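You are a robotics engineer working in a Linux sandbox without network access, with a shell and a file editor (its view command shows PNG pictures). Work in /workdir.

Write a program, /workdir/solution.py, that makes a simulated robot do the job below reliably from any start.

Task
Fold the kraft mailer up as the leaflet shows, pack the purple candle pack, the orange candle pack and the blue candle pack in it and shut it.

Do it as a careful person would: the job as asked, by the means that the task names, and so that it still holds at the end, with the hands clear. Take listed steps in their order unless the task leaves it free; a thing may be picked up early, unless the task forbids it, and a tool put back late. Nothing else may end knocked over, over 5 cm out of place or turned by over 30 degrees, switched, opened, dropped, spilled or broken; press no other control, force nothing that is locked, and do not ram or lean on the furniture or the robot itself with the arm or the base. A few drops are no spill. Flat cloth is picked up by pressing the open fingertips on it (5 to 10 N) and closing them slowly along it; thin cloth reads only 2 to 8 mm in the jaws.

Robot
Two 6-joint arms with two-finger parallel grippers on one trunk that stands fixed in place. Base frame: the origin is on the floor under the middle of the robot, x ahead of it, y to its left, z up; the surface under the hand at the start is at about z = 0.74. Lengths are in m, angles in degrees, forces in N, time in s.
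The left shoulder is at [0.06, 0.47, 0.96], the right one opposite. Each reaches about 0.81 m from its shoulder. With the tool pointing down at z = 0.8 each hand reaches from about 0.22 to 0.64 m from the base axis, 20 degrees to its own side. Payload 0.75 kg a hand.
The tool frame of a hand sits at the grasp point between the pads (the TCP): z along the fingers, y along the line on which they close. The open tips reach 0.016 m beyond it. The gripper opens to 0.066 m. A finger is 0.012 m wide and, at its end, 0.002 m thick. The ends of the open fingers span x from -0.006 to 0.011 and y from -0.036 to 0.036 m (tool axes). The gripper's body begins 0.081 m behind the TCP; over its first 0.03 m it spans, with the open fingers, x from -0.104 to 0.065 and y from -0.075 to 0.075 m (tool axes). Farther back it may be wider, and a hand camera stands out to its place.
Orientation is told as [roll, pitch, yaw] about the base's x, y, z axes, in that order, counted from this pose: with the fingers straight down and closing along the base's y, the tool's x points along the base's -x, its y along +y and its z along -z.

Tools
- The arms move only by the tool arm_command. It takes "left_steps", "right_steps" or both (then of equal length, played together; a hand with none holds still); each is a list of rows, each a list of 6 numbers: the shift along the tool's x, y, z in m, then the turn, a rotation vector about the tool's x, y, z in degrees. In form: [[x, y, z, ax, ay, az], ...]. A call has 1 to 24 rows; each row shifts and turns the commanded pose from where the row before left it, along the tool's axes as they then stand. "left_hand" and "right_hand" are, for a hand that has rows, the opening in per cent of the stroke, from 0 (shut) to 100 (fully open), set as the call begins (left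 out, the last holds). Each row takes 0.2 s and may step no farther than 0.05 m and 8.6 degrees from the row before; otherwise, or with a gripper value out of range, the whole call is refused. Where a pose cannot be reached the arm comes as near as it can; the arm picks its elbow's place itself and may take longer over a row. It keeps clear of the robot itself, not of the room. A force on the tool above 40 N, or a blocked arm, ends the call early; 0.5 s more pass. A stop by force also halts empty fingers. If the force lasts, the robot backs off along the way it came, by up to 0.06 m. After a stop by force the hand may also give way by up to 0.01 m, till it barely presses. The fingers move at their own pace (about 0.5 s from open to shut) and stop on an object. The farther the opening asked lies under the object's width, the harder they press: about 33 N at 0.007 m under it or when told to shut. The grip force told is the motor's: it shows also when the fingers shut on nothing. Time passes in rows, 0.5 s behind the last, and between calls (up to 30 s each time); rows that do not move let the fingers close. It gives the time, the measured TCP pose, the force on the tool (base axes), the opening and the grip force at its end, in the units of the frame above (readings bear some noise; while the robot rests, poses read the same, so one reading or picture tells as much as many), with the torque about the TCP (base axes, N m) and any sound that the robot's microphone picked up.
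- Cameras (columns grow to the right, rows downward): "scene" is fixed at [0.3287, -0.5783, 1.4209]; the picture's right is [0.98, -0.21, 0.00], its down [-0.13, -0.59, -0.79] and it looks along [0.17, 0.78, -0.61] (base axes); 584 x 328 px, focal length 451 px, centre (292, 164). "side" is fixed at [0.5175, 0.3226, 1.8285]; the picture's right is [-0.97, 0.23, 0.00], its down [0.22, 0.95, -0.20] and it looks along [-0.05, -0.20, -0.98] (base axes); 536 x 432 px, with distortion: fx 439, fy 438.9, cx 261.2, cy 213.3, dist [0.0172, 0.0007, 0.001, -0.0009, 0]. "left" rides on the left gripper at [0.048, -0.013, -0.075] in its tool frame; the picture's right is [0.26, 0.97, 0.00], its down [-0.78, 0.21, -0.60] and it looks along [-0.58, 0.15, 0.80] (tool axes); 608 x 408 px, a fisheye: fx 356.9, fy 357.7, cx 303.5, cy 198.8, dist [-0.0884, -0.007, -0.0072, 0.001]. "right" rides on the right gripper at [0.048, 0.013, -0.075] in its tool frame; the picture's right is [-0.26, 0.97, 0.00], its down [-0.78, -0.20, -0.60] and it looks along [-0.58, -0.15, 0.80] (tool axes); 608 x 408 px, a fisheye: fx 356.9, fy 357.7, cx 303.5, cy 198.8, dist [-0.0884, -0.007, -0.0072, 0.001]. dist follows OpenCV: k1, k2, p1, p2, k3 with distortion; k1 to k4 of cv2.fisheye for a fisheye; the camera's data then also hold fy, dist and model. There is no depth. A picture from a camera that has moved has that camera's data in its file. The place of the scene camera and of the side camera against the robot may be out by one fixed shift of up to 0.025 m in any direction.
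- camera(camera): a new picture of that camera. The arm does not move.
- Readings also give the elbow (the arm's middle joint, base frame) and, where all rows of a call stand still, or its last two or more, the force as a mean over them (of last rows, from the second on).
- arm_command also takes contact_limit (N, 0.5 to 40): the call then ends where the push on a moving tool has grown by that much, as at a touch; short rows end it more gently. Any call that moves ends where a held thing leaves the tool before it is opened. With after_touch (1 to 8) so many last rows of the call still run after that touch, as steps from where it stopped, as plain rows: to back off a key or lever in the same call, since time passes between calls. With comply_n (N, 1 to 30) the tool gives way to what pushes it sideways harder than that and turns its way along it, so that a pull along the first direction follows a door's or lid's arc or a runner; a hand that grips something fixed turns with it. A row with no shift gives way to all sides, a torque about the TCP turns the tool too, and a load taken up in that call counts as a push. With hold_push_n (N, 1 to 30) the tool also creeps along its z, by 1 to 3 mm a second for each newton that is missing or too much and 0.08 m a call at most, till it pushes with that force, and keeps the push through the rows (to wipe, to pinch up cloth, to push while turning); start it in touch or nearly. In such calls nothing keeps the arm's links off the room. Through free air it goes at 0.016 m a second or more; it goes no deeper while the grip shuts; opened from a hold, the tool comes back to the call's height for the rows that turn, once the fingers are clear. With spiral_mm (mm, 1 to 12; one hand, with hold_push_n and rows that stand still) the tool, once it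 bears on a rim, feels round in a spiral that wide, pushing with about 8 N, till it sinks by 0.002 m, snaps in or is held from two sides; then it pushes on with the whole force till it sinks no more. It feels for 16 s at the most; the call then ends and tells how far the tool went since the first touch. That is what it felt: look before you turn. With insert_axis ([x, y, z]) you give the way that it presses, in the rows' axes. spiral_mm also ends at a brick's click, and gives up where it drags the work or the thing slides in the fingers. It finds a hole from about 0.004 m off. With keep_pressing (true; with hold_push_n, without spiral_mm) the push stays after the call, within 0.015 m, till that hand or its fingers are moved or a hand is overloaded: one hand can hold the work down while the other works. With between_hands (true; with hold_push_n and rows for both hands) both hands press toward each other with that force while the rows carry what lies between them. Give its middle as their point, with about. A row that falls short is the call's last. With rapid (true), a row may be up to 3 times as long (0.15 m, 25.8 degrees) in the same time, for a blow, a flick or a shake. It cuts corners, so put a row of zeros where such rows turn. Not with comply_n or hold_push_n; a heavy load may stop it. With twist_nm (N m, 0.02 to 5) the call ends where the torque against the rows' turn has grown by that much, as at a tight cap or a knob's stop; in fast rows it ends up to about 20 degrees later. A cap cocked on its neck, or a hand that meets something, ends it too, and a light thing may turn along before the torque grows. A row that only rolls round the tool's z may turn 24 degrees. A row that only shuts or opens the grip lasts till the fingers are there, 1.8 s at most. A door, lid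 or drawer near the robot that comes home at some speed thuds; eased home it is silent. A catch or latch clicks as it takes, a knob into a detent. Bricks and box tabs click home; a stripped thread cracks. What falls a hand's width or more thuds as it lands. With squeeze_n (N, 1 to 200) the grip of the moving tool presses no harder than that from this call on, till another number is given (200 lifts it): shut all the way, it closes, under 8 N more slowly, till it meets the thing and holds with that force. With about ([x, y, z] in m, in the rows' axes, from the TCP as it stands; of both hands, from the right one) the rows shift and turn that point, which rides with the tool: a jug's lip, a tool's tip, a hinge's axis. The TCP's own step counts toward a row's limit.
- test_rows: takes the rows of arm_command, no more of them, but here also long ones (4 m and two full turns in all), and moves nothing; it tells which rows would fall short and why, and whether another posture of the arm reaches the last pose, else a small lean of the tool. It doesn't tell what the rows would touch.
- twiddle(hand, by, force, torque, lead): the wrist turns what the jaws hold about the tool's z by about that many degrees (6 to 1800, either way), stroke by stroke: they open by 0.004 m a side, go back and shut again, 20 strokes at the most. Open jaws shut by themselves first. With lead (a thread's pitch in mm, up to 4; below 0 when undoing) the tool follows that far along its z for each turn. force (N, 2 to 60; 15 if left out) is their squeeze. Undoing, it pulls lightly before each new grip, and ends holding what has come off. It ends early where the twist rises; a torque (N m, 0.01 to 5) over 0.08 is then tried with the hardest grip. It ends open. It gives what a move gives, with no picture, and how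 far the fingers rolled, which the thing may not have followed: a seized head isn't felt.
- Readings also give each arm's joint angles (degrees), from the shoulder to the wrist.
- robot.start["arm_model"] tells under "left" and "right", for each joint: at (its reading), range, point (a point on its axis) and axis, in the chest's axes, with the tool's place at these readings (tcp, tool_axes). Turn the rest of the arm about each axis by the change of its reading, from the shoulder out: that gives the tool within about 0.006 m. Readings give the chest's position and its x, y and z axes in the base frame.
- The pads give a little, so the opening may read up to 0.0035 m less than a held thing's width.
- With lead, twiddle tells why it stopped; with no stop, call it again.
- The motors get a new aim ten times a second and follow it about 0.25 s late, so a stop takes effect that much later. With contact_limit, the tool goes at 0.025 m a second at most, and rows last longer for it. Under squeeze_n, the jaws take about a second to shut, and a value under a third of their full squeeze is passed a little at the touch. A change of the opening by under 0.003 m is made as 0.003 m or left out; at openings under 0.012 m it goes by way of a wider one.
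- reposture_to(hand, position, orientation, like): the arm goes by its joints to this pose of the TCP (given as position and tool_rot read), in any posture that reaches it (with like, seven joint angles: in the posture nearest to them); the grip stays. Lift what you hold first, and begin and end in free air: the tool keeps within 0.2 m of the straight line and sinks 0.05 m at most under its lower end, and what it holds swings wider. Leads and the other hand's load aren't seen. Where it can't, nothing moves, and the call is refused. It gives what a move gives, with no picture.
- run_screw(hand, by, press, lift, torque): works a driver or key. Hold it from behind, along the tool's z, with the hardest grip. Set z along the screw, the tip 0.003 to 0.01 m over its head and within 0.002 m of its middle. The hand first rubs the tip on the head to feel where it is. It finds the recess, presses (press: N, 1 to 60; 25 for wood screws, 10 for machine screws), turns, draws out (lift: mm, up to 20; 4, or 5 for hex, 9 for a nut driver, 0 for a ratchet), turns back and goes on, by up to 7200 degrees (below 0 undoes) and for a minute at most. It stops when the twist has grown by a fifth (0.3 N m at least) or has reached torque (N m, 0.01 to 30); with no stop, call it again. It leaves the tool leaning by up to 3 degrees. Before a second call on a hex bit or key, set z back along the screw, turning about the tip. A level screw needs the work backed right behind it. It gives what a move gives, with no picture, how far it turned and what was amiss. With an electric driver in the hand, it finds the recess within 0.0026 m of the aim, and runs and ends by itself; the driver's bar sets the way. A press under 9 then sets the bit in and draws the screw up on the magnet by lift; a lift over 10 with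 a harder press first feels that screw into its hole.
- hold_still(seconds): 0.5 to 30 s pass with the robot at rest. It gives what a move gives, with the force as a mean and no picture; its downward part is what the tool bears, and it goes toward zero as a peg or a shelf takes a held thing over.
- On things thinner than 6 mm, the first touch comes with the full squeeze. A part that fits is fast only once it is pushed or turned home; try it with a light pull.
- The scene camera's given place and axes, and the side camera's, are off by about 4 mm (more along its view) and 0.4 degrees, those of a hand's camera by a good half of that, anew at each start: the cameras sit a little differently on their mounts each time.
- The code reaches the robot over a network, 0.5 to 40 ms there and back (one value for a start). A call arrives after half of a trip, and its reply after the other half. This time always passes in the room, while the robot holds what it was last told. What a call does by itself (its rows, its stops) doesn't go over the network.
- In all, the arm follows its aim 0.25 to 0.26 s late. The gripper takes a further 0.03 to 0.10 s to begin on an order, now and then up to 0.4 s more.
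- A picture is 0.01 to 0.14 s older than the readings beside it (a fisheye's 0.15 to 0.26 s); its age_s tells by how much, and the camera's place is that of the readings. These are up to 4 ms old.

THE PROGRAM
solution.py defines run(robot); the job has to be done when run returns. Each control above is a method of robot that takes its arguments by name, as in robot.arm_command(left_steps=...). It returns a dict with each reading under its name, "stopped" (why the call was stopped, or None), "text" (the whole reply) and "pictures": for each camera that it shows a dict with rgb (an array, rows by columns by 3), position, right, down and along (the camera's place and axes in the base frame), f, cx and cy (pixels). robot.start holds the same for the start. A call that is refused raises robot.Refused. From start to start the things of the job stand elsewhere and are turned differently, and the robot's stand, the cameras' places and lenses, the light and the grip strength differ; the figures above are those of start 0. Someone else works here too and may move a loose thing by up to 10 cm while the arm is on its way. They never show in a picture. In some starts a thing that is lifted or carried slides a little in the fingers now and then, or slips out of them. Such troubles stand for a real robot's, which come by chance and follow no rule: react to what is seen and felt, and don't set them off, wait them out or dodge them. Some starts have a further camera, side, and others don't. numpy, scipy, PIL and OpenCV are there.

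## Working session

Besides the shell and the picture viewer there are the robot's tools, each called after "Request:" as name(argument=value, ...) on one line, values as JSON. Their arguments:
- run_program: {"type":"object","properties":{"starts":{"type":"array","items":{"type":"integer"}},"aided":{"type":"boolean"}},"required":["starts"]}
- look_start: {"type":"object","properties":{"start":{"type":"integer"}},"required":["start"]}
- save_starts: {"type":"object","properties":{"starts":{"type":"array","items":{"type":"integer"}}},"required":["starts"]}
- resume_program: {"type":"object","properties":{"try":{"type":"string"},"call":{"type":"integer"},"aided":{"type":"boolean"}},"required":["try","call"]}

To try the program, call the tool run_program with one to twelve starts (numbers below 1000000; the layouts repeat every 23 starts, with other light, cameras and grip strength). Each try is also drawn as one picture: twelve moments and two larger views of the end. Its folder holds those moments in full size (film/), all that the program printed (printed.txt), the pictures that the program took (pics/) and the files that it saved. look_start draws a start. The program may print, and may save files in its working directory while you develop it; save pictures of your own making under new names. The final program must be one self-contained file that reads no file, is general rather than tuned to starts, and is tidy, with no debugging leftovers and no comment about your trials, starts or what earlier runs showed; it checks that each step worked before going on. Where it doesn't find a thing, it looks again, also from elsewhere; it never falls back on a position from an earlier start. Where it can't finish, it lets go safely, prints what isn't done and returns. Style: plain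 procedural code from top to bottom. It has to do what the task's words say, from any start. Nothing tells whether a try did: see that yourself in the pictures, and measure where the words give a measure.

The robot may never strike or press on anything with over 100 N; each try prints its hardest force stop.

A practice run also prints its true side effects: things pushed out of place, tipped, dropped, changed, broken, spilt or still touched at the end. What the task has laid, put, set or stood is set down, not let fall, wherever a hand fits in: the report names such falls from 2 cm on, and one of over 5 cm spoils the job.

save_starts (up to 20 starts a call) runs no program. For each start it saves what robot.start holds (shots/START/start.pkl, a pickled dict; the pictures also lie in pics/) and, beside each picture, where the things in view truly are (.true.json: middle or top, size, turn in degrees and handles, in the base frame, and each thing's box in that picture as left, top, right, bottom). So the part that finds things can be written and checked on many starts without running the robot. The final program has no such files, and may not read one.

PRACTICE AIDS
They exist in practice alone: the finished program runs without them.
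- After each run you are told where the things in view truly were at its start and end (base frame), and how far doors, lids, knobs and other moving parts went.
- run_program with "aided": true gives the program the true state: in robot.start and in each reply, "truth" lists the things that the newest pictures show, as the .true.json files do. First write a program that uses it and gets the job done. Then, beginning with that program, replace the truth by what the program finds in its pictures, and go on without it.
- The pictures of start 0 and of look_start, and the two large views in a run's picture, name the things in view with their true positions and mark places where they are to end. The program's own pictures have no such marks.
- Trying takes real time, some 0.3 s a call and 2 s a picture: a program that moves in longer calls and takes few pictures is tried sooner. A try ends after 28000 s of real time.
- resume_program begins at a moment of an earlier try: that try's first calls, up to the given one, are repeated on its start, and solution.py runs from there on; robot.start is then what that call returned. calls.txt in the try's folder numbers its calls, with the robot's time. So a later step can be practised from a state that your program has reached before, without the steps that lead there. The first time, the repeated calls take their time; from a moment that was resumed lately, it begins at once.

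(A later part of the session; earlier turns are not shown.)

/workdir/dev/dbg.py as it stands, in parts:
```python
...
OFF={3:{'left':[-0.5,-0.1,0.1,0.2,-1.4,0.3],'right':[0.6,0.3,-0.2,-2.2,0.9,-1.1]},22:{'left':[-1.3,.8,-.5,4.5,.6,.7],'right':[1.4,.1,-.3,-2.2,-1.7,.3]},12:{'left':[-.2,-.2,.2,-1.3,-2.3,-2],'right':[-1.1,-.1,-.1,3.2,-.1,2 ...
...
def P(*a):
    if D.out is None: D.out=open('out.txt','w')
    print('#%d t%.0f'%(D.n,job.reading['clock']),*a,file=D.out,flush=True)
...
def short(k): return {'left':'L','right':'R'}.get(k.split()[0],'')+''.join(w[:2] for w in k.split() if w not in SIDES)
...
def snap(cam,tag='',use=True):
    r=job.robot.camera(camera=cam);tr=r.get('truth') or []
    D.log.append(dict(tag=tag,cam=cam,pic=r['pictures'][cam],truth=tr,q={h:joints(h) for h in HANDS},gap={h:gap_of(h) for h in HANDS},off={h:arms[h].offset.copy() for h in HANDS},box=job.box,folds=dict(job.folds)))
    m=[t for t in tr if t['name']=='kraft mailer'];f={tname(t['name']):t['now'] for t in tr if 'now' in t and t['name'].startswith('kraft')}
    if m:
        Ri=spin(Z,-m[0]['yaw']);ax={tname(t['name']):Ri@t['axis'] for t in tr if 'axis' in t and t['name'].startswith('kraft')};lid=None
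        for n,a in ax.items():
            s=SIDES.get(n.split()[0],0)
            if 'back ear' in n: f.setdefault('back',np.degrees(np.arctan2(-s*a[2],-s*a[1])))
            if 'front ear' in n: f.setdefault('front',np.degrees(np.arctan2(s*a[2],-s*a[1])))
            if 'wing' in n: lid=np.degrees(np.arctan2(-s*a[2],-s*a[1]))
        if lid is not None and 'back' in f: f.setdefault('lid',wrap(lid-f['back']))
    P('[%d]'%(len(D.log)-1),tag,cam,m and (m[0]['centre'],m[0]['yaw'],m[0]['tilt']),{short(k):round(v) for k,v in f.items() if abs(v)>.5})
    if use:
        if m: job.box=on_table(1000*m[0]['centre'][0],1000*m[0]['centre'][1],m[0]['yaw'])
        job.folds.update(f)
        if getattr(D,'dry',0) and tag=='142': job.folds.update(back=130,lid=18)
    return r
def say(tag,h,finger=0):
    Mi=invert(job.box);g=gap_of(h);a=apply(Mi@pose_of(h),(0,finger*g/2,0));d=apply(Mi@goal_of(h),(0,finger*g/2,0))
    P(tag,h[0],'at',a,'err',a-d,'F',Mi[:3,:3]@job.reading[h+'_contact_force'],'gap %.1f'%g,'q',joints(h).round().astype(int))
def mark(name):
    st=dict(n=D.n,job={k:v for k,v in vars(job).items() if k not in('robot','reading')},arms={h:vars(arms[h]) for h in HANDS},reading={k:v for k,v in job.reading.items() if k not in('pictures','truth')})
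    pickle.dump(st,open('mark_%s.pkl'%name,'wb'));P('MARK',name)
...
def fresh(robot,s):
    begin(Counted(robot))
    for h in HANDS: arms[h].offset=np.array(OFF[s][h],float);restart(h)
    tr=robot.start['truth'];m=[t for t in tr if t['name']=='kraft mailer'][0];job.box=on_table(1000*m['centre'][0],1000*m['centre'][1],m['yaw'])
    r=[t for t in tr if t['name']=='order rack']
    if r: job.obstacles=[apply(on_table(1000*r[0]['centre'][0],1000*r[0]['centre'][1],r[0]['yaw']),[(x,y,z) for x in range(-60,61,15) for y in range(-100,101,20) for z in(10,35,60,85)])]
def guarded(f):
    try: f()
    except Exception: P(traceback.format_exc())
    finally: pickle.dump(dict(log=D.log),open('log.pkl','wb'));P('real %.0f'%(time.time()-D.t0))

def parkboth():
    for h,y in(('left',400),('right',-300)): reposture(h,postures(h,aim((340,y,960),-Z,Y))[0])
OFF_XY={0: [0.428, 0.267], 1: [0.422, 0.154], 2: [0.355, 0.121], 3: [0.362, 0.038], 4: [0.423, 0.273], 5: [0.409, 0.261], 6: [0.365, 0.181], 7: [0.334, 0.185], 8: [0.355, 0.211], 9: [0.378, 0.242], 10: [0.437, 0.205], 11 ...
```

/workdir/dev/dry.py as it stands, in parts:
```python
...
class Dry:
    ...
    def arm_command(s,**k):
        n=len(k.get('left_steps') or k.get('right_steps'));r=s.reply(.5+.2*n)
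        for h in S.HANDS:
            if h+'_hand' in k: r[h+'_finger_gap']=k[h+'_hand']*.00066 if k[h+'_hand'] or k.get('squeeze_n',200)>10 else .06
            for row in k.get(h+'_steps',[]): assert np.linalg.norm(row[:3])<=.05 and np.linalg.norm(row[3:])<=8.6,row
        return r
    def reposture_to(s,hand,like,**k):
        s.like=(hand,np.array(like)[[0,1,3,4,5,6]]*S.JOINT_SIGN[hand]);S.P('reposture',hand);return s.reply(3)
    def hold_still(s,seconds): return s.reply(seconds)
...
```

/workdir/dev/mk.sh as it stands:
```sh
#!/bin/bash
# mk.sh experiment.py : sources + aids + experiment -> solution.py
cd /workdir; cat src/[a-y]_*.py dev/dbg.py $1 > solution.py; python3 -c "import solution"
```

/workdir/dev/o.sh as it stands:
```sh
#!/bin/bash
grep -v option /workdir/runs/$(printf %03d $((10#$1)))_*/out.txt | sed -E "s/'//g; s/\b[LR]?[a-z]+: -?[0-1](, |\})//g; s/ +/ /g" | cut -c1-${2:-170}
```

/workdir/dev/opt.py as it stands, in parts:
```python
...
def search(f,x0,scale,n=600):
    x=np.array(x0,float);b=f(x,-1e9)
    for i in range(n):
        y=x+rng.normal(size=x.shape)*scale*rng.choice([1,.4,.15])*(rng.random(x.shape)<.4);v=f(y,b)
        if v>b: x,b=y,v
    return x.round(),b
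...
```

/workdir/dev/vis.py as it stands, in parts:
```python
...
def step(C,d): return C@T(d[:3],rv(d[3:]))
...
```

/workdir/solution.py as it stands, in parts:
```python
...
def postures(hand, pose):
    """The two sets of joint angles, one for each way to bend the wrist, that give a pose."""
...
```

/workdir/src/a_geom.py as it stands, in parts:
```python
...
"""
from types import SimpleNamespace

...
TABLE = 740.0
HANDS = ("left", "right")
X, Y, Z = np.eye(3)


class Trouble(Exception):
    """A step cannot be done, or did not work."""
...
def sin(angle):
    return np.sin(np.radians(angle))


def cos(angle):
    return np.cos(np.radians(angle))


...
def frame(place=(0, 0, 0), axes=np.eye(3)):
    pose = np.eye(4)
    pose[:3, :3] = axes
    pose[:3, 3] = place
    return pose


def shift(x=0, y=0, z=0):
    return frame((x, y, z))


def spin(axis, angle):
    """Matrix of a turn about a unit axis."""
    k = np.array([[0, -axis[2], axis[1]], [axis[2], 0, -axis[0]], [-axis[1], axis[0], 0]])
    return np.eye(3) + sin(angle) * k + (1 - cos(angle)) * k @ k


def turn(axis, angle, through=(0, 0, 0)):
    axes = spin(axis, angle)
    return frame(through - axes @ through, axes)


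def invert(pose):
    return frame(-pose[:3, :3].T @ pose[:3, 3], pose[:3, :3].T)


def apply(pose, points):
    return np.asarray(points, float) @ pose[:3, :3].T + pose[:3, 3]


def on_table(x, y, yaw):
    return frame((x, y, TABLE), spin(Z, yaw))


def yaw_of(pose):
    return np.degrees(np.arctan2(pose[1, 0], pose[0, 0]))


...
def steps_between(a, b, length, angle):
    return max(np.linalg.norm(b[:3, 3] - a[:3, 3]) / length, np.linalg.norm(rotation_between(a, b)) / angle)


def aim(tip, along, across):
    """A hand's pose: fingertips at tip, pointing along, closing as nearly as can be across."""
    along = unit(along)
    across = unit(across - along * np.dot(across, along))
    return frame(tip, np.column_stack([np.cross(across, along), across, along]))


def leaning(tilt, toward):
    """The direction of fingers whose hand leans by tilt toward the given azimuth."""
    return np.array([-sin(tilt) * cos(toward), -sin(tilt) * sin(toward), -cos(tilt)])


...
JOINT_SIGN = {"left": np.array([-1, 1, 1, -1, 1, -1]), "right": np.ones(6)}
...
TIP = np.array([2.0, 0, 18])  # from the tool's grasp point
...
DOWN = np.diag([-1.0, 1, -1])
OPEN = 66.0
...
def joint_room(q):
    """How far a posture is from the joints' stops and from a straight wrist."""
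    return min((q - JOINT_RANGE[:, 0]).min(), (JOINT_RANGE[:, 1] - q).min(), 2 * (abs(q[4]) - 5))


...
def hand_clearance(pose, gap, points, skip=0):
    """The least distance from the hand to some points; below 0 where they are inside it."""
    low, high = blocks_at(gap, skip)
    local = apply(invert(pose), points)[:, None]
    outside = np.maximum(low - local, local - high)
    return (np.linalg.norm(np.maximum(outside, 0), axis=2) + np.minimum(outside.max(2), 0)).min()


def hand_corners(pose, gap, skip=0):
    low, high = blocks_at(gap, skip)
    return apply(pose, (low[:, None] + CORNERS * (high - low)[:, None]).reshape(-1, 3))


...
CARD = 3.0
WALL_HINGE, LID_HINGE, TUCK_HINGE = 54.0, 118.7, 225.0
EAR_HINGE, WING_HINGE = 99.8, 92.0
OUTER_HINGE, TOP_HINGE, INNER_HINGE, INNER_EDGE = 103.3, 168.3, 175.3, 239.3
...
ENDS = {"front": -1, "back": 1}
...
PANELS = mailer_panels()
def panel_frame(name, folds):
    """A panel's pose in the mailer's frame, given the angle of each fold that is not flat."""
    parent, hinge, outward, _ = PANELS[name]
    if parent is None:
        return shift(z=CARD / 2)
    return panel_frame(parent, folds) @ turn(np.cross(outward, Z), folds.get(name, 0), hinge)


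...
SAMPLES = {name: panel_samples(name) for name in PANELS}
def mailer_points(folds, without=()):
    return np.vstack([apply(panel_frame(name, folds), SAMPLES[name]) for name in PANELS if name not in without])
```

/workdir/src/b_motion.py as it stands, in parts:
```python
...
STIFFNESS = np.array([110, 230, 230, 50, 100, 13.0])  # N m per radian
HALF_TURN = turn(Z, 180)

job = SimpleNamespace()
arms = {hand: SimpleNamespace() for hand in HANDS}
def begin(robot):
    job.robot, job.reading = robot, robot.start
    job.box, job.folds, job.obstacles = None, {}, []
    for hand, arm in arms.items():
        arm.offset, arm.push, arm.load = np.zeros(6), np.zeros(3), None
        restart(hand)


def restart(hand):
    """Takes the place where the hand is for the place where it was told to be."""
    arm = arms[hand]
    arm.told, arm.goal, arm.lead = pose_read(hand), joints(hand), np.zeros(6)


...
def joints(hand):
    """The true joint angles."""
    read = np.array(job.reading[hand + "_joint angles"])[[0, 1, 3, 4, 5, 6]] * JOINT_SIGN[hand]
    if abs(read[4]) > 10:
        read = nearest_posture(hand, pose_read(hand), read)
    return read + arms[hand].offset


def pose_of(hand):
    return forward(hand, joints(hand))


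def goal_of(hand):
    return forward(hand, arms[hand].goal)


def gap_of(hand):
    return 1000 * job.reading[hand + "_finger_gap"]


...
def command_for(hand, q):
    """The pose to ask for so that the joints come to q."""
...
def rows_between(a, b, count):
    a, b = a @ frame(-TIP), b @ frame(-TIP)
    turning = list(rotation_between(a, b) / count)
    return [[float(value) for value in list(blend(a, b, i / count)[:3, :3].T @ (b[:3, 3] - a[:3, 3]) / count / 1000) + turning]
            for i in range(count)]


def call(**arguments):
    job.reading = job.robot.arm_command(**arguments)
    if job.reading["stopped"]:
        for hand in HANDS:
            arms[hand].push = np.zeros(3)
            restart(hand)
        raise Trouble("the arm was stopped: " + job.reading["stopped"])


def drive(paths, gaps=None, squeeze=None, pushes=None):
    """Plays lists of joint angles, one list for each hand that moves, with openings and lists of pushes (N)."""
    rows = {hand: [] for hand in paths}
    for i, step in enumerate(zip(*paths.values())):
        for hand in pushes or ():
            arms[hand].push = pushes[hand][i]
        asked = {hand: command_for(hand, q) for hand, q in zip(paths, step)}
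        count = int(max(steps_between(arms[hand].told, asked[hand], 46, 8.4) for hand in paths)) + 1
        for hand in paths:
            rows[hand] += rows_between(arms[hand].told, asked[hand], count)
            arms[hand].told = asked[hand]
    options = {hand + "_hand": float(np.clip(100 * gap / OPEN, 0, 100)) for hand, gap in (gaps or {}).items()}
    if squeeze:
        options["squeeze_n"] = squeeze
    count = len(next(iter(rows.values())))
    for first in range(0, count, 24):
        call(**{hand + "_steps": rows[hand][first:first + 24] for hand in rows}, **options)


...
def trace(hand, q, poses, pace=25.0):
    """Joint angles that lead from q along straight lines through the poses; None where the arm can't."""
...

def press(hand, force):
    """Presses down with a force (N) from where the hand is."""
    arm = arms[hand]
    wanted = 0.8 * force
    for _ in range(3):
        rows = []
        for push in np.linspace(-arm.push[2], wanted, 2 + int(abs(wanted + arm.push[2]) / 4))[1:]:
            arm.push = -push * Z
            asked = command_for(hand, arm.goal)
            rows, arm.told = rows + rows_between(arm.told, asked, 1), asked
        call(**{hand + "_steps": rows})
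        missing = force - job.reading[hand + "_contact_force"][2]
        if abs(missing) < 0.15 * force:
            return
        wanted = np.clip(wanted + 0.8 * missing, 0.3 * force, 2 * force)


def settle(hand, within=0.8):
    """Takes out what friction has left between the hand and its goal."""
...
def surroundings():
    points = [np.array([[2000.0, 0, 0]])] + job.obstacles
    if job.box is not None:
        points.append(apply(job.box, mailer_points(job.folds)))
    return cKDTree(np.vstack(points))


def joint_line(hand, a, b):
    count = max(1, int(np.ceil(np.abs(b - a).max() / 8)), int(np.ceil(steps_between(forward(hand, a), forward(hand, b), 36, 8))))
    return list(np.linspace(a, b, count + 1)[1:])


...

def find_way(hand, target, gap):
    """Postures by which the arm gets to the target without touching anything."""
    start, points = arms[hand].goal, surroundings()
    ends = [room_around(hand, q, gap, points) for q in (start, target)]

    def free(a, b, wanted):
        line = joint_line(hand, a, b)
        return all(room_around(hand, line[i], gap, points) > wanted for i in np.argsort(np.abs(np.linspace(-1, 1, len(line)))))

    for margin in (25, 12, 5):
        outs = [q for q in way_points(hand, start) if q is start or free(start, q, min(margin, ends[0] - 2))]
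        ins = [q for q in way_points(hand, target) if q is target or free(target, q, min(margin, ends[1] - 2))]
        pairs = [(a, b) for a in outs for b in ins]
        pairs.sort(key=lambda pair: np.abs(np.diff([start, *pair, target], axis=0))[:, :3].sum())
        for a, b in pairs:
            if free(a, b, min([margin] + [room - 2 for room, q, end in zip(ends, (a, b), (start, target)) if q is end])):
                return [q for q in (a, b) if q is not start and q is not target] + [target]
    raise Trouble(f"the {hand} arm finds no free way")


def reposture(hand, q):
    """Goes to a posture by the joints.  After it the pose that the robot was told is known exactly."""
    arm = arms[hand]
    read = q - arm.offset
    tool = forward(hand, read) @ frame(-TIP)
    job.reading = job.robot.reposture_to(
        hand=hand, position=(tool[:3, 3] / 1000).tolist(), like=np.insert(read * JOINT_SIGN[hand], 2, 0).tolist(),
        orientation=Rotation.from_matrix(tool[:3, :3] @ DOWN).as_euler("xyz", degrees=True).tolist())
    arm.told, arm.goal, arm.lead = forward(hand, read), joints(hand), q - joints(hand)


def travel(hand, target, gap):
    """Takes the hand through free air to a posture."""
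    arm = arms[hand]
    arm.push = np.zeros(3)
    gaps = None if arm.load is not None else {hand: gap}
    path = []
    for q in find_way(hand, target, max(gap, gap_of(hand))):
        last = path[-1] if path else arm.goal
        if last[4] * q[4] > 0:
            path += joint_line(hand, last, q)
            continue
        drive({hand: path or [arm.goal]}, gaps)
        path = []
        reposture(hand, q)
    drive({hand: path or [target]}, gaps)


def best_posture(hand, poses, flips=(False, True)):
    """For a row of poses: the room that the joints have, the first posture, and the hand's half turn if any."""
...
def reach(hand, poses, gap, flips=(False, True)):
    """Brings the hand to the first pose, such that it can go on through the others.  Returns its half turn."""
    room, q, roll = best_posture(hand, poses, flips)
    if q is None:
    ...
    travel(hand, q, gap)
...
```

```bash
cd /workdir; for s in 3 5 7 12 22; do echo == $s; grep -v option runs/041_start$s/out.txt | sed -E "s/'//g; s/ +/ /g; s/ q \[.*//; s/^#[0-9]+ t[0-9]+ //" | cut -c1-110 | grep -v "^slid\|^landed\|real\|^drag\|rot left" | head -17; done
```

```text
== 3
start 3 -51.0
[0] side ([0.371, 0.133, 0.742], -54.0, 0) {}
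press -18 l at [-146.6 80. -1.6] err [-2. -1. -0.7] F [-1.8 0.1 16.3] gap 65.3
squeeze l at [-80.5 80.7 1. ] err [-0.4 -0.3 -0.9] F [-8.2 -0.9 15.4] gap 63.7
rot12 l at [-80.7 81.1 1.5] err [ 0.1 0.4 -1.6] F [-9.4 -1.2 14.9] gap 63.0
rot l at [-95. 77.4 5.8] err [ -1.5 -3.3 -16.5] F [-13.7 -3.7 11.7] gap 17.2
[3] held left ([0.365, 0.137, 0.742], -54.0, 0) {Lbaea: 2}
[4] free left ([0.374, 0.128, 0.742], -54.0, 0) {Lbaea: 2}
left wing the left arm cannot reach
== 5
start 5 -59.99999999999999
press -14 l at [-145.8 78. -1.4] err [-0.9 -3. -0.4] F [-2.5 -1.8 15.6] gap 65.7
squeeze l at [-83.8 79.8 -0.4] err [-3.2 -1.2 -2.3] F [-7.5 -1.3 11.5] gap 62.9
rot12 l at [-86.7 78.6 1.3] err [ 0.3 -1.1 -2.4] F [-7.1 -1.8 9.3] gap 56.3
rot l at [-89.6 82.6 9.3] err [-1.9 2.9 0.4] F [-8.3 -1.3 20.9] gap 48.7
[2] held left ([0.41, 0.251, 0.742], -60.0, 0) {Lbaea: 58}
[3] free left ([0.415, 0.243, 0.742], -59.0, 0) {Lbaea: 32}
== 7
start 7 -109.0
[0] side ([0.364, 0.219, 0.742], -111.0, 0) {}
press -18 l at [-145.6 81.4 -1.6] err [-0.8 0.4 -0.6] F [-0.2 7.3 18. ] gap 65.6
squeeze l at [-81.8 81.4 0.1] err [-1.4 0.4 -1.9] F [-5.8 7. 12.9] gap 63.2
rot12 l at [-81. 79.6 1.2] err [ 2.4 -1.8 -2.1] F [-6.1 -6.3 20.1] gap 59.8
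rot l at [-81.2 84.1 8.7] err [3.6 2.7 1.2] F [-5.3 -2.4 26. ] gap 52.4
[3] held left ([0.357, 0.208, 0.742], -110.0, 0) {Lbaea: 66}
[4] free left ([0.357, 0.205, 0.741], -110.0, 0) {Lbaea: 38}
== 12
start 12 -59.00000000000001
[0] side ([0.388, 0.189, 0.742], -62.0, 0) {}
press -14 l at [-145.6 78.7 -1.3] err [-0.8 -2.3 -0.4] F [-2.8 -1.5 15.6] gap 65.7
squeeze l at [-78.6 79.4 1.3] err [ 1.9 -1.6 -0.7] F [-5.9 -1.4 12.3] gap 63.0
rot12 l at [-78.3 79.2 1.5] err [ 0.6 -0.2 -1.6] F [-8.2 -2.2 12.3] gap 62.2
rot l at [-92.7 71. 8.4] err [ 0.2 -8.4 -15.8] F [-6.2 -2. 3.7] gap 11.8
[3] held left ([0.384, 0.189, 0.741], -61.0, 0) {Lbaea: 1}
[4] free left ([0.39, 0.184, 0.742], -62.0, 0) {Lbaea: 1}
left wing the left arm cannot reach
== 22
start 22 -55.0
[0] side ([0.382, 0.108, 0.742], -57.0, 0) {}
press -21 l at [-149.3 78.5 -4.3] err [-4.5 -2.5 -3.3] F [-3.2 -1. 18.9] gap 65.5
squeeze l at [-83.2 78.8 -1.5] err [-3. -2.2 -3.5] F [-9.2 -1.1 16.3] gap 63.7
rot12 l at [-88.5 77.2 -1. ] err [ 2.7 -1.6 -5.7] F [-3.9 0.5 8.6] gap 47.2
[2] free left ([0.382, 0.102, 0.742], -57.0, 0) {Lbaea: 1}
left wing the left arm cannot reach
```

```bash
cd /workdir; mkdir -p old; cp src/b_motion.py old/b_motion_v1.py; cp dev/dbg.py old/dbg_v1.py; python3 - <<'E'
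import re
s=open('src/b_motion.py').read()
def sub(name,new):
    global s
    m=re.search(r'^def %s\(.*?(?=^\n\n|\Z)'%name,s,re.S|re.M)
    assert m,name
    s=s[:m.start()]+new.strip('\n')+'\n'+s[m.end():] if new.strip() else s[:m.start()]+s[m.end()+2:]
sub('call','''
def call(**arguments):
    """Plays rows.  Tells whether they ran to their end, which they don't when something leaves the fingers."""
    job.reading = job.robot.arm_command(**arguments)
    stopped = job.reading["stopped"]
    if stopped and "left the tool" not in stopped:
        for hand in HANDS:
            arms[hand].push = np.zeros(3)
            restart(hand)
        raise Trouble("the arm was stopped: " + stopped)
    return not stopped


def reposture(hand, q):
    """Goes to a posture by the joints.  After it the pose that the robot was told is known exactly."""
    arm = arms[hand]
    arm.told = command_for(hand, q)
    tool = arm.told @ frame(-TIP)
    like = np.insert((q - arm.offset) * JOINT_SIGN[hand], 2, 0)
    job.reading = job.robot.reposture_to(
        hand=hand, position=(tool[:3, 3] / 1000).tolist(), like=like.tolist(),
        orientation=Rotation.from_matrix(tool[:3, :3] @ DOWN).as_euler("xyz", degrees=True).tolist())


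def opening(hand, gap, squeeze):
    return {} if gap is None else {hand + "_hand": float(np.clip(100 * gap / OPEN, 0, 100)), "squeeze_n": squeeze}
''')
s=s[:s.index('def reposture',s.index('def find_way'))]+s[s.index('def travel'):]
sub('drive','''
def drive(hand, path, gap=None, squeeze=FULL_SQUEEZE, pushes=None):
    """Plays a list of postures, with an opening and a push (N) for each posture."""
    arm = arms[hand]
    pushes = [arm.push] * len(path) if pushes is None else pushes
    rows = []
    for q, arm.push in zip(path, pushes):
        asked = command_for(hand, q)
        rows += rows_between(arm.told, asked, int(steps_between(arm.told, asked, 46, 8.4)) + 1)
        arm.told = asked
    for first in range(0, len(rows), 24):
        if not call(**{hand + "_steps": rows[first:first + 24]}, **opening(hand, gap, squeeze)):
            reached = int(np.argmin(np.abs(np.array(path) - joints(hand)).max(1)))
            reposture(hand, path[reached])
            if reached + 1 < len(path):
                drive(hand, path[reached + 1:], gap, squeeze, pushes[reached + 1:])
            return
''')
sub('grip','''
def grip(hand, gap, squeeze=FULL_SQUEEZE):
    """Sets the opening and tells the one that the fingers have reached."""
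    call(**{hand + "_steps": [[0] * 6] * 4}, **opening(hand, gap, squeeze))
    return gap_of(hand)


def wait(seconds):
    job.reading = job.robot.hold_still(seconds=seconds)
''')
sub('move','''
def move(hand, poses, pace=25.0, gap=None, squeeze=FULL_SQUEEZE, pushes=None):
    """Straight moves through poses, by pace mm in each fifth of a second, pushing with a force (N) at each."""
    path, forces = [arms[hand].goal], [arms[hand].push]
    for i, pose in enumerate(poses):
        part = trace(hand, path[-1], [pose], pace)
        if part is None or min(joint_room(q) for q in part) < -3:
            raise Trouble(f"the {hand} arm cannot follow a move")
        path += part
        forces += list(np.linspace(forces[-1], np.zeros(3) if pushes is None else pushes[i], len(part) + 1)[1:])
    drive(hand, path[1:], gap, squeeze, forces[1:])
''')
sub('shove','')
sub('press','''
def press(hand, force):
    """Presses down with a force (N) from where the hand is."""
    arm = arms[hand]
    wanted = 0.8 * force
    for _ in range(3):
        pushes = np.linspace(arm.push, (*arm.push[:2], -wanted), 2 + int(abs(wanted + arm.push[2]) / 4))[1:]
        drive(hand, [arm.goal] * len(pushes), pushes=pushes)
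        missing = force - job.reading[hand + "_contact_force"][2]
        if abs(missing) < 0.12 * force:
            return
        wanted = np.clip(wanted + 0.8 * missing, 0.3 * force, 2 * force)
''')
sub('travel','''
def travel(hand, target, gap):
    """Takes the hand through free air to a posture."""
    arm = arms[hand]
    arm.push = np.zeros(3)
    way = find_way(hand, target, max(gap, gap_of(hand)))
    gap = gap if arm.load is None else None
    path = [arm.goal]
    for q in way:
        if path[-1][4] * q[4] > 0:
            path += joint_line(hand, path[-1], q)
        else:
            drive(hand, path, gap)
            reposture(hand, q)
            path = [q]
    drive(hand, path, gap)
    reposture(hand, target)
''')
s=s.replace('HALF_TURN = turn(Z, 180)\n','HALF_TURN = turn(Z, 180)\nFULL_SQUEEZE = 200\n')
open('src/b_motion.py','w').write(s)
E
cat > src/d_fold.py <<'E'


# ---------------------------------------------------------------- working on the card
# The left hand works while the right one pins the mailer down.  A piece of work is a list of stages in the
# mailer's frame.  Once the mailer is turned round, that frame is mirrored, so the side worked on is always "left".

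FLAT = dict.fromkeys(PANELS, 0.0)
EAR, WING = "left front ear", "left wing"
ROLL = ("left outer", "left top", "left inner")


def in_room(pose, box=None):
    pose = (job.box if box is None else box) @ pose
    return pose @ np.diag([1, np.sign(np.linalg.det(pose)), 1, 1])


def stage(pose, gap=0, push=(0, 0, 0), folds=None, touch=()):
    """A hand's pose, its opening and push (N), the folds at that time, and the panels that its tips may touch."""
    return SimpleNamespace(pose=pose, gap=gap, push=np.array(push, float), folds={**job.folds, **(folds or {})}, touch=touch)


def clearance(at):
    """How far the hand stays from the table and the card at a stage."""
    room = min(hand_clearance(at.pose, at.gap, mailer_points(at.folds, at.touch)), hand_corners(at.pose, at.gap, 40)[:, 2].min() + 4)
    for name in at.touch:
        room = min(room, hand_clearance(at.pose, at.gap, apply(panel_frame(name, at.folds), SAMPLES[name]), 30) + 6)
    return room


def choose(hand, options, plan, least=-5):
    """Takes the option whose stages leave the hand and the arm most room, and goes to its first stage."""
    best, chosen = least, None
    for option in options:
        stages = plan(*option)
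        room = 8
        for at in stages:
            room = room if room <= best else min(room, clearance(at))
        if room > best:
            play_room, q, _ = best_posture(hand, [in_room(at.pose) for at in stages], (False,))
            note_option(option, room, play_room)
            if q is not None and min(room, play_room) > best:
                best, chosen = min(room, play_room), (stages, q)
    if chosen is None:
        raise Trouble(f"the {hand} hand finds no room to work")
    travel(hand, chosen[1], chosen[0][0].gap)
    return chosen[0]


def play(hand, stages, pace=15.0, squeeze=FULL_SQUEEZE):
    for gap, group in groupby(stages, lambda at: at.gap):
        group = list(group)
        move(hand, [in_room(at.pose) for at in group], pace, gap, squeeze, [job.box[:3, :3] @ at.push for at in group])


def fingertip(place, tilt, toward, roll, normal=None):
    """Shut fingers that lean by tilt toward an azimuth.  At roll 0 they close in the plane in which they lean,
    at 270 the camera is on top.  With a normal, they touch a face at place."""
    pose = aim(place, leaning(tilt, toward), spin(Z, toward) @ (-cos(tilt), 0, sin(tilt))) @ turn(Z, roll)
    if normal is not None:
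        pose[:3, 3] += normal * (np.abs(normal @ pose[:3, :2]) @ (5, 2))
    return pose


def backed(pose, distance):
    return pose @ shift(z=-distance)


def withdraw(hand, distance=50, up=0):
    raised = shift(z=up) @ goal_of(hand)
    move(hand, [raised, backed(raised, distance)])


def rest_of(bend):
    """Where a fold springs back to after it was held at an angle."""
    return 0.63 * (bend - 10)


def unpin():
    if job.pinned:
        job.pinned = False
        withdraw("right", 60, 12)


def pin(x, y, force=27):
    """Presses the mailer on the table with the right fingertips."""
    unpin()
    lying = [name for name in PANELS if panel_frame(name, job.folds)[2, 2] > 0.98]

    def plan(tilt, toward):
        way = job.box[:3, :3].T @ (cos(toward), sin(toward), 0)
        spot = fingertip((x, y, CARD), tilt, np.degrees(np.arctan2(way[1], way[0])), 270, Z)
        return [stage(pose, touch=lying) for pose in (backed(shift(z=12) @ spot, 40), shift(z=12) @ spot, shift(z=-1) @ spot)]

    stages = choose("right", product((44, 36, 51, 58), (-113, -100, -126, -87)), plan)
    job.pinned = True
    play("right", stages[1:], 12)
    press("right", force)
    say("pin", "right")


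def drag_blank(by):
    """Slides the flat blank under the fingertips.  It follows them only part of the way."""
    spot = apply(job.box, (0, 50, CARD - 1)) - 0.25 * by
    start = aim(spot, -Z, np.cross(by, Z))
    end = frame(by) @ start
    roll = reach("left", [shift(z=30) @ start, start, end], OPEN)
    move("left", [start @ roll], 10)
    press("left", 12)
    move("left", [end @ roll], 20, pushes=[arms["left"].push])
    withdraw("left", 50, 12)


def raise_edge(hinge_x, edge_x, y, push, top=55, tilt=28, gap=20):
    """Lifts a flap off the table: a fingertip pushes on its edge and carries it round its fold."""
    hinge = np.array([hinge_x, y, 0.0])
    radius = hinge_x - edge_x
    along, up = np.array([sin(tilt), 0, -cos(tilt)]), np.array([cos(tilt), 0, sin(tilt)])

    def ray(angle):
        return np.array([-cos(angle), 0, sin(angle)])

    def at(r, angle, z=0, push=(0, 0, 0)):
        return stage(aim(hinge + r * ray(angle) + z * Z + up * gap / 2, along, up) @ roll, gap, push)

    roll = np.eye(4)
    outline = [at(radius + 8, 0, 35), at(radius + 8, 0), at(radius, top / 2), at(radius, top), at(radius + 20, 20, 40)]
    roll = reach("left", [in_room(step.pose) for step in outline], gap)
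    play("left", [at(radius + 8, 0, 8)], 12)
    settle("left")
    play("left", [at(radius + 8, 0, -1)], 5)
    press("left", 8)
    down = arms["left"].push[2]
    play("left", [at(radius + r, 0, -1, ((push - 0.6 * down) * share, 0, down))
                  for r, share in zip(np.linspace(6, -5, 6), (0.4, 0.6, 0.8, 1, 1, 1))])
    say("in", "left")
    radius = hinge_x - (apply(invert(job.box), pose_of("left")[:3, 3]) - up * gap / 2)[0]
    angles = [0, 0.5, 1, 2, 4, 7, 10, 14] + list(np.arange(18, top + 1, 5.3))
    play("left", [at(radius, angle, 0, -push * ray(angle) + Z * down * max(0, 0.6 - 0.6 * angle)) for angle in angles])
    say("arc", "left")
    wait(2)
    play("left", [at(radius + r, top * part, 0, -push * share * ray(0.6 * top))
                  for r, part, share in ((0, 0.8, 0.8), (0, 0.6, 0.6), (2, 0.5, 0.3), (8, 0.4, 0), (14, 0.4, 0))]
         + [at(radius + 20, 20, 40)])


# where the fingers pinch a raised flap, in the flap's own frame
PINCHES = {WING: aim((-132, 172, 0), (sin(78), -cos(78), 0), Z), EAR: aim((-131, -87, 0), (sin(68), cos(68), 0), Z)}


def pinch_pose(flap, wall, angle, box=None):
    return in_room(panel_frame(flap, {"back" if flap == WING else "front": wall, flap: angle}) @ PINCHES[flap], box)


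def take_flap(flap, later):
    """Pinches a raised flap and lifts it further.  Returns the hand's half turn, which suits the later poses too."""
    entry = pinch_pose(flap, 0, job.folds[flap] + 3)
    entry = turn(job.box[:3, 1], 39 - job.folds[flap], entry[:3, 3]) @ entry
    roll = reach("left", [backed(entry, 40), entry, pinch_pose(flap, 0, 52)] + later, 24)
    move("left", [entry @ roll], 12)
    if grip("left", 0) < 0.8:
        grip("left", 24)
        withdraw("left")
        raise Trouble(f"the fingers missed the {flap}")
    move("left", [pinch_pose(flap, 0, 52) @ roll], 20)
    return roll


def start_front_wall(place):
    """Takes the blank to a place by its raised ear and bends the front wall up a little."""
    poses = [shift(z=1) @ pinch_pose(EAR, wall, 55, place) for wall in (0, 25, 52)] + [pinch_pose(EAR, 27, 32, place)]
    roll = take_flap(EAR, poses)
    move("left", [poses[0] @ roll], 20)
    move("left", [pose @ roll for pose in poses[1:3]], 15)
    wait(3)
    move("left", [poses[3] @ roll], 20)
    grip("left", 24)
    withdraw("left", 45)
    job.box = place
    job.folds.update({"front": 26, EAR: 27})


def swing_back_wall(place):
    """Takes the blank to a place by its raised wing and swings the back wall over, with the lid in line."""
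    swing = [pinch_pose(WING, wall, wing, place)
             for wall, wing in ((0, 50), (15, 50), (30, 45), (50, 35), (70, 20), (95, 8), (112, 0), (128, 0), (142, 0))]
    roll = take_flap(WING, swing)
    move("left", [swing[0] @ roll], 20)
    job.box = place
    pin(168, 0)
    move("left", [pose @ roll for pose in swing[1:]], 20)
    wait(6)
    snap("side", "swung", False)
    move("left", [pinch_pose(WING, wall, 0, place) @ roll for wall in (128, 112, 95, 80)], 20)
    grip("left", 30)
    withdraw("left")
    job.folds.update({"back": 77, WING: 10})


def wall_face(end, angle, x, height):
    """A place on the outer face of the front or back wall, and the face's normal."""
    pose = panel_frame(end, {end: angle})
    return apply(pose, (x, ENDS[end] * (WALL_HINGE + height), -CARD / 2)), -pose[:3, 2]


def crease_wall(end, x, options, force=22, bend=146):
    """Pushes a wall far over and holds it down, so that it springs back to upright."""
    e, now = ENDS[end], job.folds[end]

    def plan(first_tilt, last_tilt, toward, roll):
        def at(angle, strain, away=0):
            place, normal = wall_face(end, angle, x, 55)
            push = -0.11 * strain * normal - e * Y * np.interp(angle, (50, 80), (4, 0)) * (not away) - Z * strain / 25
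            if angle < 65 and end == "front":
                place, normal = wall_face(end, angle, x, 65)[0] + (0, 5, -9), -Y
            pose = fingertip(place + e * away * Y, np.interp(angle, (now, bend), (first_tilt, last_tilt)), toward, roll, normal)
            return stage(pose, 0, push, {end: now if away else angle}, () if away else (end,))

        near = at(now, 0, 14)
        down = [at(angle, angle - max(now, rest_of(angle))) for angle in np.linspace(now, bend, 16)]
        up = [at(angle, max(0, angle - 88)) for angle in np.linspace(bend, 84, 9)]
        return [stage(backed(near.pose, 40)), near] + down + up + [stage(at(84, 0, 14).pose, folds={end: 84})]

    stages = choose("left", options, plan)
    play("left", stages[1:18], 10)
    press("left", force)
    say("creased", "left")
    wait(9)
    snap("side", "held", False)
    play("left", stages[17:], 10)
    withdraw("left", 60)
    job.folds.update({end: 88, f"left {end} ear": -12, f"right {end} ear": -10})


def fold_ear(end, bend=138):
    """Sweeps an ear into the mailer from behind and holds it there, so that it springs back to square."""
    name, e = f"left {end} ear", ENDS[end]
    now = job.folds[name]

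    def plan(tilt, toward, roll):
        def at(angle, strain=0):
            face = panel_frame(name, {**job.folds, name: angle})
            pose = fingertip(apply(face, (-EAR_HINGE - 37, e * (WALL_HINGE + 16), -CARD / 2)), tilt, toward, roll, -face[:3, 2])
            return stage(pose, 0, 0.045 * strain * face[:3, 2], {name: max(angle, now)}, (name,))

        near = shift(0, 20 * e, 0) @ at(now - 10).pose
        inward = [at(angle, max(0, angle - max(now, rest_of(angle)))) for angle in np.linspace(now - 10, bend, 15)]
        outward = [at(angle, max(0, angle - rest_of(bend))) for angle in np.linspace(bend, rest_of(bend) - 14, 7)]
        return [stage(backed(near, 45)), stage(backed(near, 20)), stage(near)] + inward + outward

    stages = choose("left", product((52, 46), (200, 190, 180), (270, 262)), plan)
    play("left", stages[1:18])
    say("ear", "left")
    wait(7)
    snap("left", "held", False)
    play("left", stages[18:])
    withdraw("left")
    job.folds.update({name: 82, end: job.folds[end] - 10})


def right_wall(end, to=99):
    """Pushes a wall that has sagged outward back to upright."""
    e, now = ENDS[end], job.folds[end]

    def plan(tilt, toward, roll):
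        def at(angle, push=0):
            place, normal = wall_face(end, angle, -80, 48)
            return stage(fingertip(place, tilt, 180 - e * toward, roll, normal), 0, -push * normal, {end: max(angle, now)}, (end,))

        return [stage(backed(at(now - 14).pose, 45)), at(now - 14), at(to, 2), at(now - 10)]

    stages = choose("left", product((52, 58), (34, 44, 24), (270, 90)), plan)
    play("left", stages[1:2])
    play("left", stages[2:3], 5)
    say("nudge", "left")
    snap("side", "nudged", False)
    play("left", stages[3:], 8)
    withdraw("left")
    job.folds[end] = 88


def side_pose(tip, tilt, gap, finger, lean):
    """The hand over the side, tilted outward and leaning away from the lid, with its inner (1) or outer (-1) tip at a place."""
    along, up = np.array([sin(tilt), 0, -cos(tilt)]), np.array([cos(tilt), 0, sin(tilt)])
    pose = aim(np.array(tip) - finger * up * gap / 2 - 26 * Y, along, -up)
    return turn(X, lean + tilt / 11, pose[:3, 3]) @ pose


def roll_side():
    """Gets under the raised side, rolls it over the ears, straddles it and squeezes it shut."""
    def plan(lean, roll):
        def under(x, z):
            return stage(side_pose((x, 0, z), 48, 0, 1, lean) @ turn(Z, roll), touch=ROLL)

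        def carry(outer, top, inner, r, tilt, gap):
            face = panel_frame("left inner", dict(zip(ROLL, (outer, top, inner))))
            return stage(side_pose(apply(face, (-INNER_HINGE - r, 0, -CARD)), tilt, gap, 1, lean) @ turn(Z, roll), gap, touch=ROLL)

        def straddle(tilt, gap, z):
            return stage(side_pose((-OUTER_HINGE - CARD / 2, 0, z), tilt, gap, -1, lean) @ turn(Z, roll), gap, touch=ROLL)

        stages = [under(-252, 31), under(-252, 4), under(-228, 4)]
        stages += [carry(*step) for step in ((10, 4, 8, 52, 48, 0), (22, 9, 11, 51, 48, 0), (35, 13, 14, 50, 48, 0),
                                             (47, 18, 18, 48, 48, 22), (60, 24, 22, 45, 48, 44), (70, 29, 27, 42, 48, 62),
                                             (80, 36, 34, 40, 47, 62), (86, 43, 41, 38, 46, 62))]
        stages += [straddle(*step) for step in ((45, 60, 27), (32, 45, 29), (16, 45, 30), (0, 45, 30), (0, 30, 30), (0, 16, 30))]
        for at in stages:
            at.folds.update({"left inner": 0, "left top": 0, "left outer": -60, "left front ear": 0, "left back ear": 0})
            at.touch = (*ROLL, "left front ear", "left back ear")
        return stages

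    stages = choose("left", product((12, 18, 6), (0, 180)), plan, -60)
    play("left", stages[1:2], 10)
    settle("left")
    play("left", stages[2:3], 8)
    play("left", stages[3:11], 12)
    snap("left", "carried", False)
    play("left", stages[11:], 12)
    snap("left", "straddled", False)
    mark("straddled")
    grip("left", 0)
    wait(1)
    say("shut", "left")
    snap("left", "shut", False)
    grip("left", 0, 8)
    held = pose_of("left")
    reposture("left", joints("left"))
    move("left", [shift(z=-10) @ held], 3, pushes=[-10 * Z])
    say("dragged", "left")
    snap("left", "dragged", False)
    move("left", [shift(z=-8) @ held], 3)
    grip("left", 30)
    withdraw("left", 70)
    job.folds.update(dict.fromkeys(ROLL, 90))
E
sed -i 's/^from types import SimpleNamespace/from itertools import groupby, product\nfrom types import SimpleNamespace/' src/a_geom.py
sed -i 's/    job.box, job.folds, job.obstacles = None, {}, \[\]/    job.box, job.folds, job.obstacles, job.pinned = None, dict.fromkeys(PANELS, 0.0), [], False/' src/b_motion.py
python3 - <<'E'
s=open('/workdir/dev/dbg.py').read()
s=s.replace("""        if m: job.box=on_table(1000*m[0]['centre'][0],1000*m[0]['centre'][1],m[0]['yaw'])
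        job.folds.update(f)
        if getattr(D,'dry',0) and tag=='142': job.folds.update(back=130,lid=18)
""","""        mir=job.box is not None and np.linalg.det(job.box)<0
        if m: job.box=on_table(1000*m[0]['centre'][0],1000*m[0]['centre'][1],m[0]['yaw'])@np.diag([-1 if mir else 1,1,1,1])
        job.folds.update({(k.replace('left','@').replace('right','left').replace('@','right') if mir else k):v for k,v in f.items()})
""")
s=s.replace("""m and (m[0]['centre'],m[0]['yaw'],m[0]['tilt']),{short(k):round(v) for k,v in f.items() if abs(v)>.5})""",
 """m and '(%.0f %.0f %.0f%s)'%(1000*m[0]['centre'][0],1000*m[0]['centre'][1],m[0]['yaw'],' TILT%d'%m[0]['tilt'] if m[0]['tilt']>1 else ''),' '.join('%s=%.0f'%(short(k),f[k]) for k in PANELS if abs(f.get(k,0))>2.5))""")
s=s.replace("""    Mi=invert(job.box);g=gap_of(h);a=apply(Mi@pose_of(h),(0,finger*g/2,0));d=apply(Mi@goal_of(h),(0,finger*g/2,0))
    P(tag,h[0],'at',a,'err',a-d,'F',Mi[:3,:3]@job.reading[h+'_contact_force'],'gap %.1f'%g,'q',joints(h).round().astype(int))""",
"""    Mi=invert(job.box);g=gap_of(h);a=apply(Mi@pose_of(h),(0,finger*g/2,0));d=apply(Mi@goal_of(h),(0,finger*g/2,0));i=lambda v:' '.join('%.0f'%x for x in v)
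    P(tag,h[0],i(a),'| err',i(a-d),'| F',i(Mi[:3,:3]@job.reading[h+'_contact_force']),'| gap %.1f'%g,'q [',i(joints(h)))""")
s+='''
def note_option(o,a,b): P('  option',o,'card %.0f arm %.0f'%(a,b))
def start_of(robot):
    m=[t for t in robot.start['truth'] if t['name']=='kraft mailer'][0]['centre']
    s=min(OFF_XY,key=lambda k:np.hypot(OFF_XY[k][0]-m[0],OFF_XY[k][1]-m[1]))
    OFF.setdefault(s,{h:[0]*6 for h in HANDS});fresh(robot,s);P('start',s)
'''
open('/workdir/dev/dbg.py','w').write(s)
E
cat > dev/e17.py <<'E'

def run(robot):
    start_of(robot);guarded(go)
def see(tag=''): snap('side',tag)
DRY=lambda:getattr(D,'dry',0)
def go():
    parkboth()
    for _ in range(4):
        yaw=yaw_of(job.box);off=lambda p:(spin(Z,yaw)@p)[0]
        by=np.array([max(280-off((-157,-78,0)),300-off((125,-78,0)),385)+10,245,TABLE])-job.box[:3,3]
        if abs(by[0]-10)<22 and abs(by[1])<40: break
        drag_blank(by*min(1.6,230/np.linalg.norm(by)))
        if DRY(): job.box=frame(by)@job.box
        see('dragged')
    for push in (9,12):
        pin(125,-78);raise_edge(-EAR_HINGE,-149,-78,push);unpin();job.folds[EAR]=24;see('ear')
        if job.folds[EAR]>15: break
    start_front_wall(on_table(350,245,-110));see('front');mark('front')
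    for push in (9,12):
        pin(125,184);raise_edge(-WING_HINGE,-149,184,push);unpin();job.folds[WING]=24;see('wing')
        if job.folds[WING]>15: break
    swing_back_wall(on_table(386,245,-95));see('swung');mark('swung')
    crease_wall('back',-70,product((52,45),(35,45),(150,135,165),(270,90)));see('back');mark('back')
    crease_wall('front',45,[(a,b,c,d) for a,b in ((14,20),(8,14),(8,24)) for c in(-90,-70,-110) for d in(270,0,180)]);see('front');mark('walls')
    pin(85,0)
    for end in ('back','front'): fold_ear(end);see('ear');right_wall(end);see('righted')
    mark('ears')
    raise_edge(-172,-INNER_EDGE,0,11);snap('left','raised');mark('raised')
    roll_side();snap('left','rolled');see();mark('rolled')
E
cat > dev/o.sh <<'E'
#!/bin/bash
for f in /workdir/runs/$(printf %03d $((10#$1)))_start${2:-*}/out.txt; do grep -v option $f | sed -E "s/ q \[.*//; s/ +/ /g; s/ \| gap 0.0//" | cut -c1-150; done
E
dev/mk.sh dev/e17.py && time python3 dev/dry.py 3 | grep -v '^#[0-9]* t[0-9]* \[' | cut -c1-130 | sed -E 's/\| err.*q \[/q/' | tail -90
```

```text
#0 t0 start 3
#0 t0 reposture left
#1 t3 reposture right
#3 t10 reposture left
#11 t21 Traceback (most recent call last):
  File "/workdir/solution.py", line 975, in guarded
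    try: f()
         ~^^
  File "/workdir/solution.py", line 1003, in go
    pin(125,-78);raise_edge(-EAR_HINGE,-149,-78,push);unpin();job.folds[EAR]=24;see('ear')
    ~~~^^^^^^^^^
  File "/workdir/solution.py", line 679, in pin
    stages = choose("right", product((44, 36, 51, 58), (-113, -100, -126, -87)), plan)
  File "/workdir/solution.py", line 622, in choose
    room = room if room <= best else min(room, clearance(at))
                                               ~~~~~~~~~^^^^
  File "/workdir/solution.py", line 609, in clearance
    room = min(hand_clearance(at.pose, at.gap, mailer_points(at.folds, at.touch)), hand_corners(at.pose, at.gap, 40)[:, 2].min() +
                                               ~~~~~~~~~~~~~^^^^^^^^^^^^^^^^^^^^
  File "/workdir/solution.py", line 274, in mailer_points
    return np.vstack([apply(panel_frame(name, folds), SAMPLES[name]) for name in PANELS if name not in without])
           ~~~~~~~~~^^^^^^^^^^^^^^^^^^^^^^^^^^^^^^^^^^^^^^^^^^^^^^^^^^^^^^^^^^^^^^^^^^^^^^^^^^^^^^^^^^^^^^^^^^^^
    return _nx.concatenate(arrs, 0, dtype=dtype, casting=casting)
           ~~~~~~~~~~~~~~~^^^^^^^^^^^^^^^^^^^^^^^^^^^^^^^^^^^^^^^
ValueError: need at least one array to concatenate

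#11 t21 real 1

real	0m0.826s
user	0m0.989s
sys	0m0.047s
```

```bash
cd /workdir; python3 - <<'E'
s=open('src/a_geom.py').read()
s=s.replace("""    return np.vstack([apply(panel_frame(name, folds), SAMPLES[name]) for name in PANELS if name not in without])""",
"""    return np.vstack([FAR] + [apply(panel_frame(name, folds), SAMPLES[name]) for name in PANELS if name not in without])""")
s=s.replace("X, Y, Z = np.eye(3)\n","X, Y, Z = np.eye(3)\nFAR = np.array([[5000.0, 0, 0]])\n")
open('src/a_geom.py','w').write(s)
s=open('src/b_motion.py').read()
s=s.replace("[np.array([[2000.0, 0, 0]])] + job.obstacles","[FAR] + job.obstacles")
open('src/b_motion.py','w').write(s)
s=open('dev/dbg.py').read()
s=s.replace("except Exception: P(traceback.format_exc())","except Exception as e: P('FAILED',repr(e),' < '.join('%s:%d'%(t.name,t.lineno) for t in traceback.extract_tb(e.__traceback__)[::-1]))")
open('dev/dbg.py','w').write(s)
s=open('dev/dry.py').read()
s=s.replace(";S.P('reposture',hand)","")
open('dev/dry.py','w').write(s)
E
cat > dev/d.sh <<'E'
#!/bin/bash
python3 /workdir/dev/dry.py ${1:-3} | grep -v '^#[0-9]* t[0-9]* \[' | cut -c1-200 | sed -E 's/\| err.*q \[/q/; s/^#[0-9]+ //; s/np.float64//g; s/ +/ /g' | awk '/option/{o=$0;next}{if(o)print o;o="";print}'
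E
chmod +x dev/d.sh; dev/mk.sh dev/e17.py && time dev/d.sh 3
```

```text
t0 start 3
t21 option (51, -87) card 8 arm -inf
t35 pin r 125 -78 6 q 50 61 64 -113 -14 103
t49 in l -135 -78 4 q -26 17 152 -141 18 75
t53 arc l -116 -78 41 q -28 8 149 -105 11 36
t60 FAILED Trouble('the left arm cannot reach') reach:584 < take_flap:744 < start_front_wall:757 < go:1006 < guarded:976
t60 real 2

real	0m2.286s
user	0m2.442s
sys	0m0.054s
```

```bash
cd /workdir; cat > dev/f1.py <<'E'
import sys;sys.path.insert(0,'/workdir');from solution import *
import solution as S
job.reading={h+'_finger_gap':0 for h in HANDS};job.folds=dict(FLAT)
for h,y in(('left',400),('right',-300)): arms[h].goal=postures(h,aim((340,y,960),-Z,Y))[0]
def pinroom(x,y):
    r=-99
    for t,a in product((44,36,51,58),(-113,-100,-126,-87)):
        w=job.box[:3,:3].T@(cos(a),sin(a),0);s=fingertip((x,y,CARD),t,np.degrees(np.arctan2(w[1],w[0])),270,Z)
        r=max(r,best_posture('right',[in_room(p) for p in(backed(shift(z=12)@s,40),s)],(False,))[0])
        if r>10: break
    return r
def pinchroom(a,place):
    PINCHES[EAR]=aim((-131,-87,0),(sin(a),cos(a),0),Z)
    e=pinch_pose(EAR,0,27);e=turn(job.box[:3,1],15,e[:3,3])@e
    return max(-9,best_posture('left',[backed(e,40),e,pinch_pose(EAR,0,52)]+[pinch_pose(EAR,w,55,place) for w in(0,25,52)]+[pinch_pose(EAR,27,32,place)])[0])
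place=on_table(350,245,-110)
for yaw in(-50,-60,-75,-90,-105,-125):
  for y in (200,260):
    o=[]
    for x in(380,410,440,470):
        job.box=on_table(x,y,yaw)
        o.append('%3.0f: p%3.0f %s'%(apply(job.box,(-157,-78,0))[0],max(-9,pinroom(125,-78)),' '.join('%2.0f'%pinchroom(a,place) for a in(68,85,100))))
    print(yaw,y,' | '.join(o))
E
time python3 dev/f1.py
```

```text
-50 200 219: p 20 -9 -9 -9 | 249: p 15 -9 -9 -9 | 279: p 16 -9 -9 -9 | 309: p 12 -9 -9 -9
-50 260 219: p 14 -9 -9 -9 | 249: p 11 -9 -9 -9 | 279: p  8 -9 -9 -9 | 309: p  4 -9 -9  0
-60 200 234: p 22 -9 -9 -9 | 264: p 20 -9 -9 -9 | 294: p 16 -9 -9 -9 | 324: p 16 -9  3 -9
-60 260 234: p 15 -9 -9 -9 | 264: p 14 -9 -9 -9 | 294: p 10 -9 -9 -9 | 324: p  8 -9  3  3
-75 200 264: p 22 -9 -9 -9 | 294: p 22 -9 -9  0 | 324: p 20 -9 10  3 | 354: p 14 11 10  3
-75 260 264: p 17 -9 -9  0 | 294: p 15 -9 -9  0 | 324: p 13 -9 10 -9 | 354: p 10 11 12  3
-90 200 302: p 14 -9 10 -9 | 332: p 20  9 10 -9 | 362: p 21 25 16 -9 | 392: p 18 11 16 -9
-90 260 302: p 14 -9 16 -9 | 332: p 15  9 16 -9 | 362: p 10 11 12 -9 | 392: p 11 11 16 -9
-105 200 345: p  4 11 13  3 | 375: p 14 23 16 -9 | 405: p 20 25 16  3 | 435: p 18 25 13  3
-105 260 345: p  4 25 16  3 | 375: p 14 23 12 -9 | 405: p 12 23 16  3 | 435: p 10 25 13 -9
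-125 200 406: p -9 11 12  3 | 436: p  6 25 12 -9 | 466: p 16 23 13  3 | 496: p 14 25 16 -9
-125 260 406: p -9 25 12  3 | 436: p  6 11 16 -9 | 466: p  7 23 12  3 | 496: p  4 11 16 -9
real	0m10.766s
user	0m10.935s
sys	0m0.032s
```

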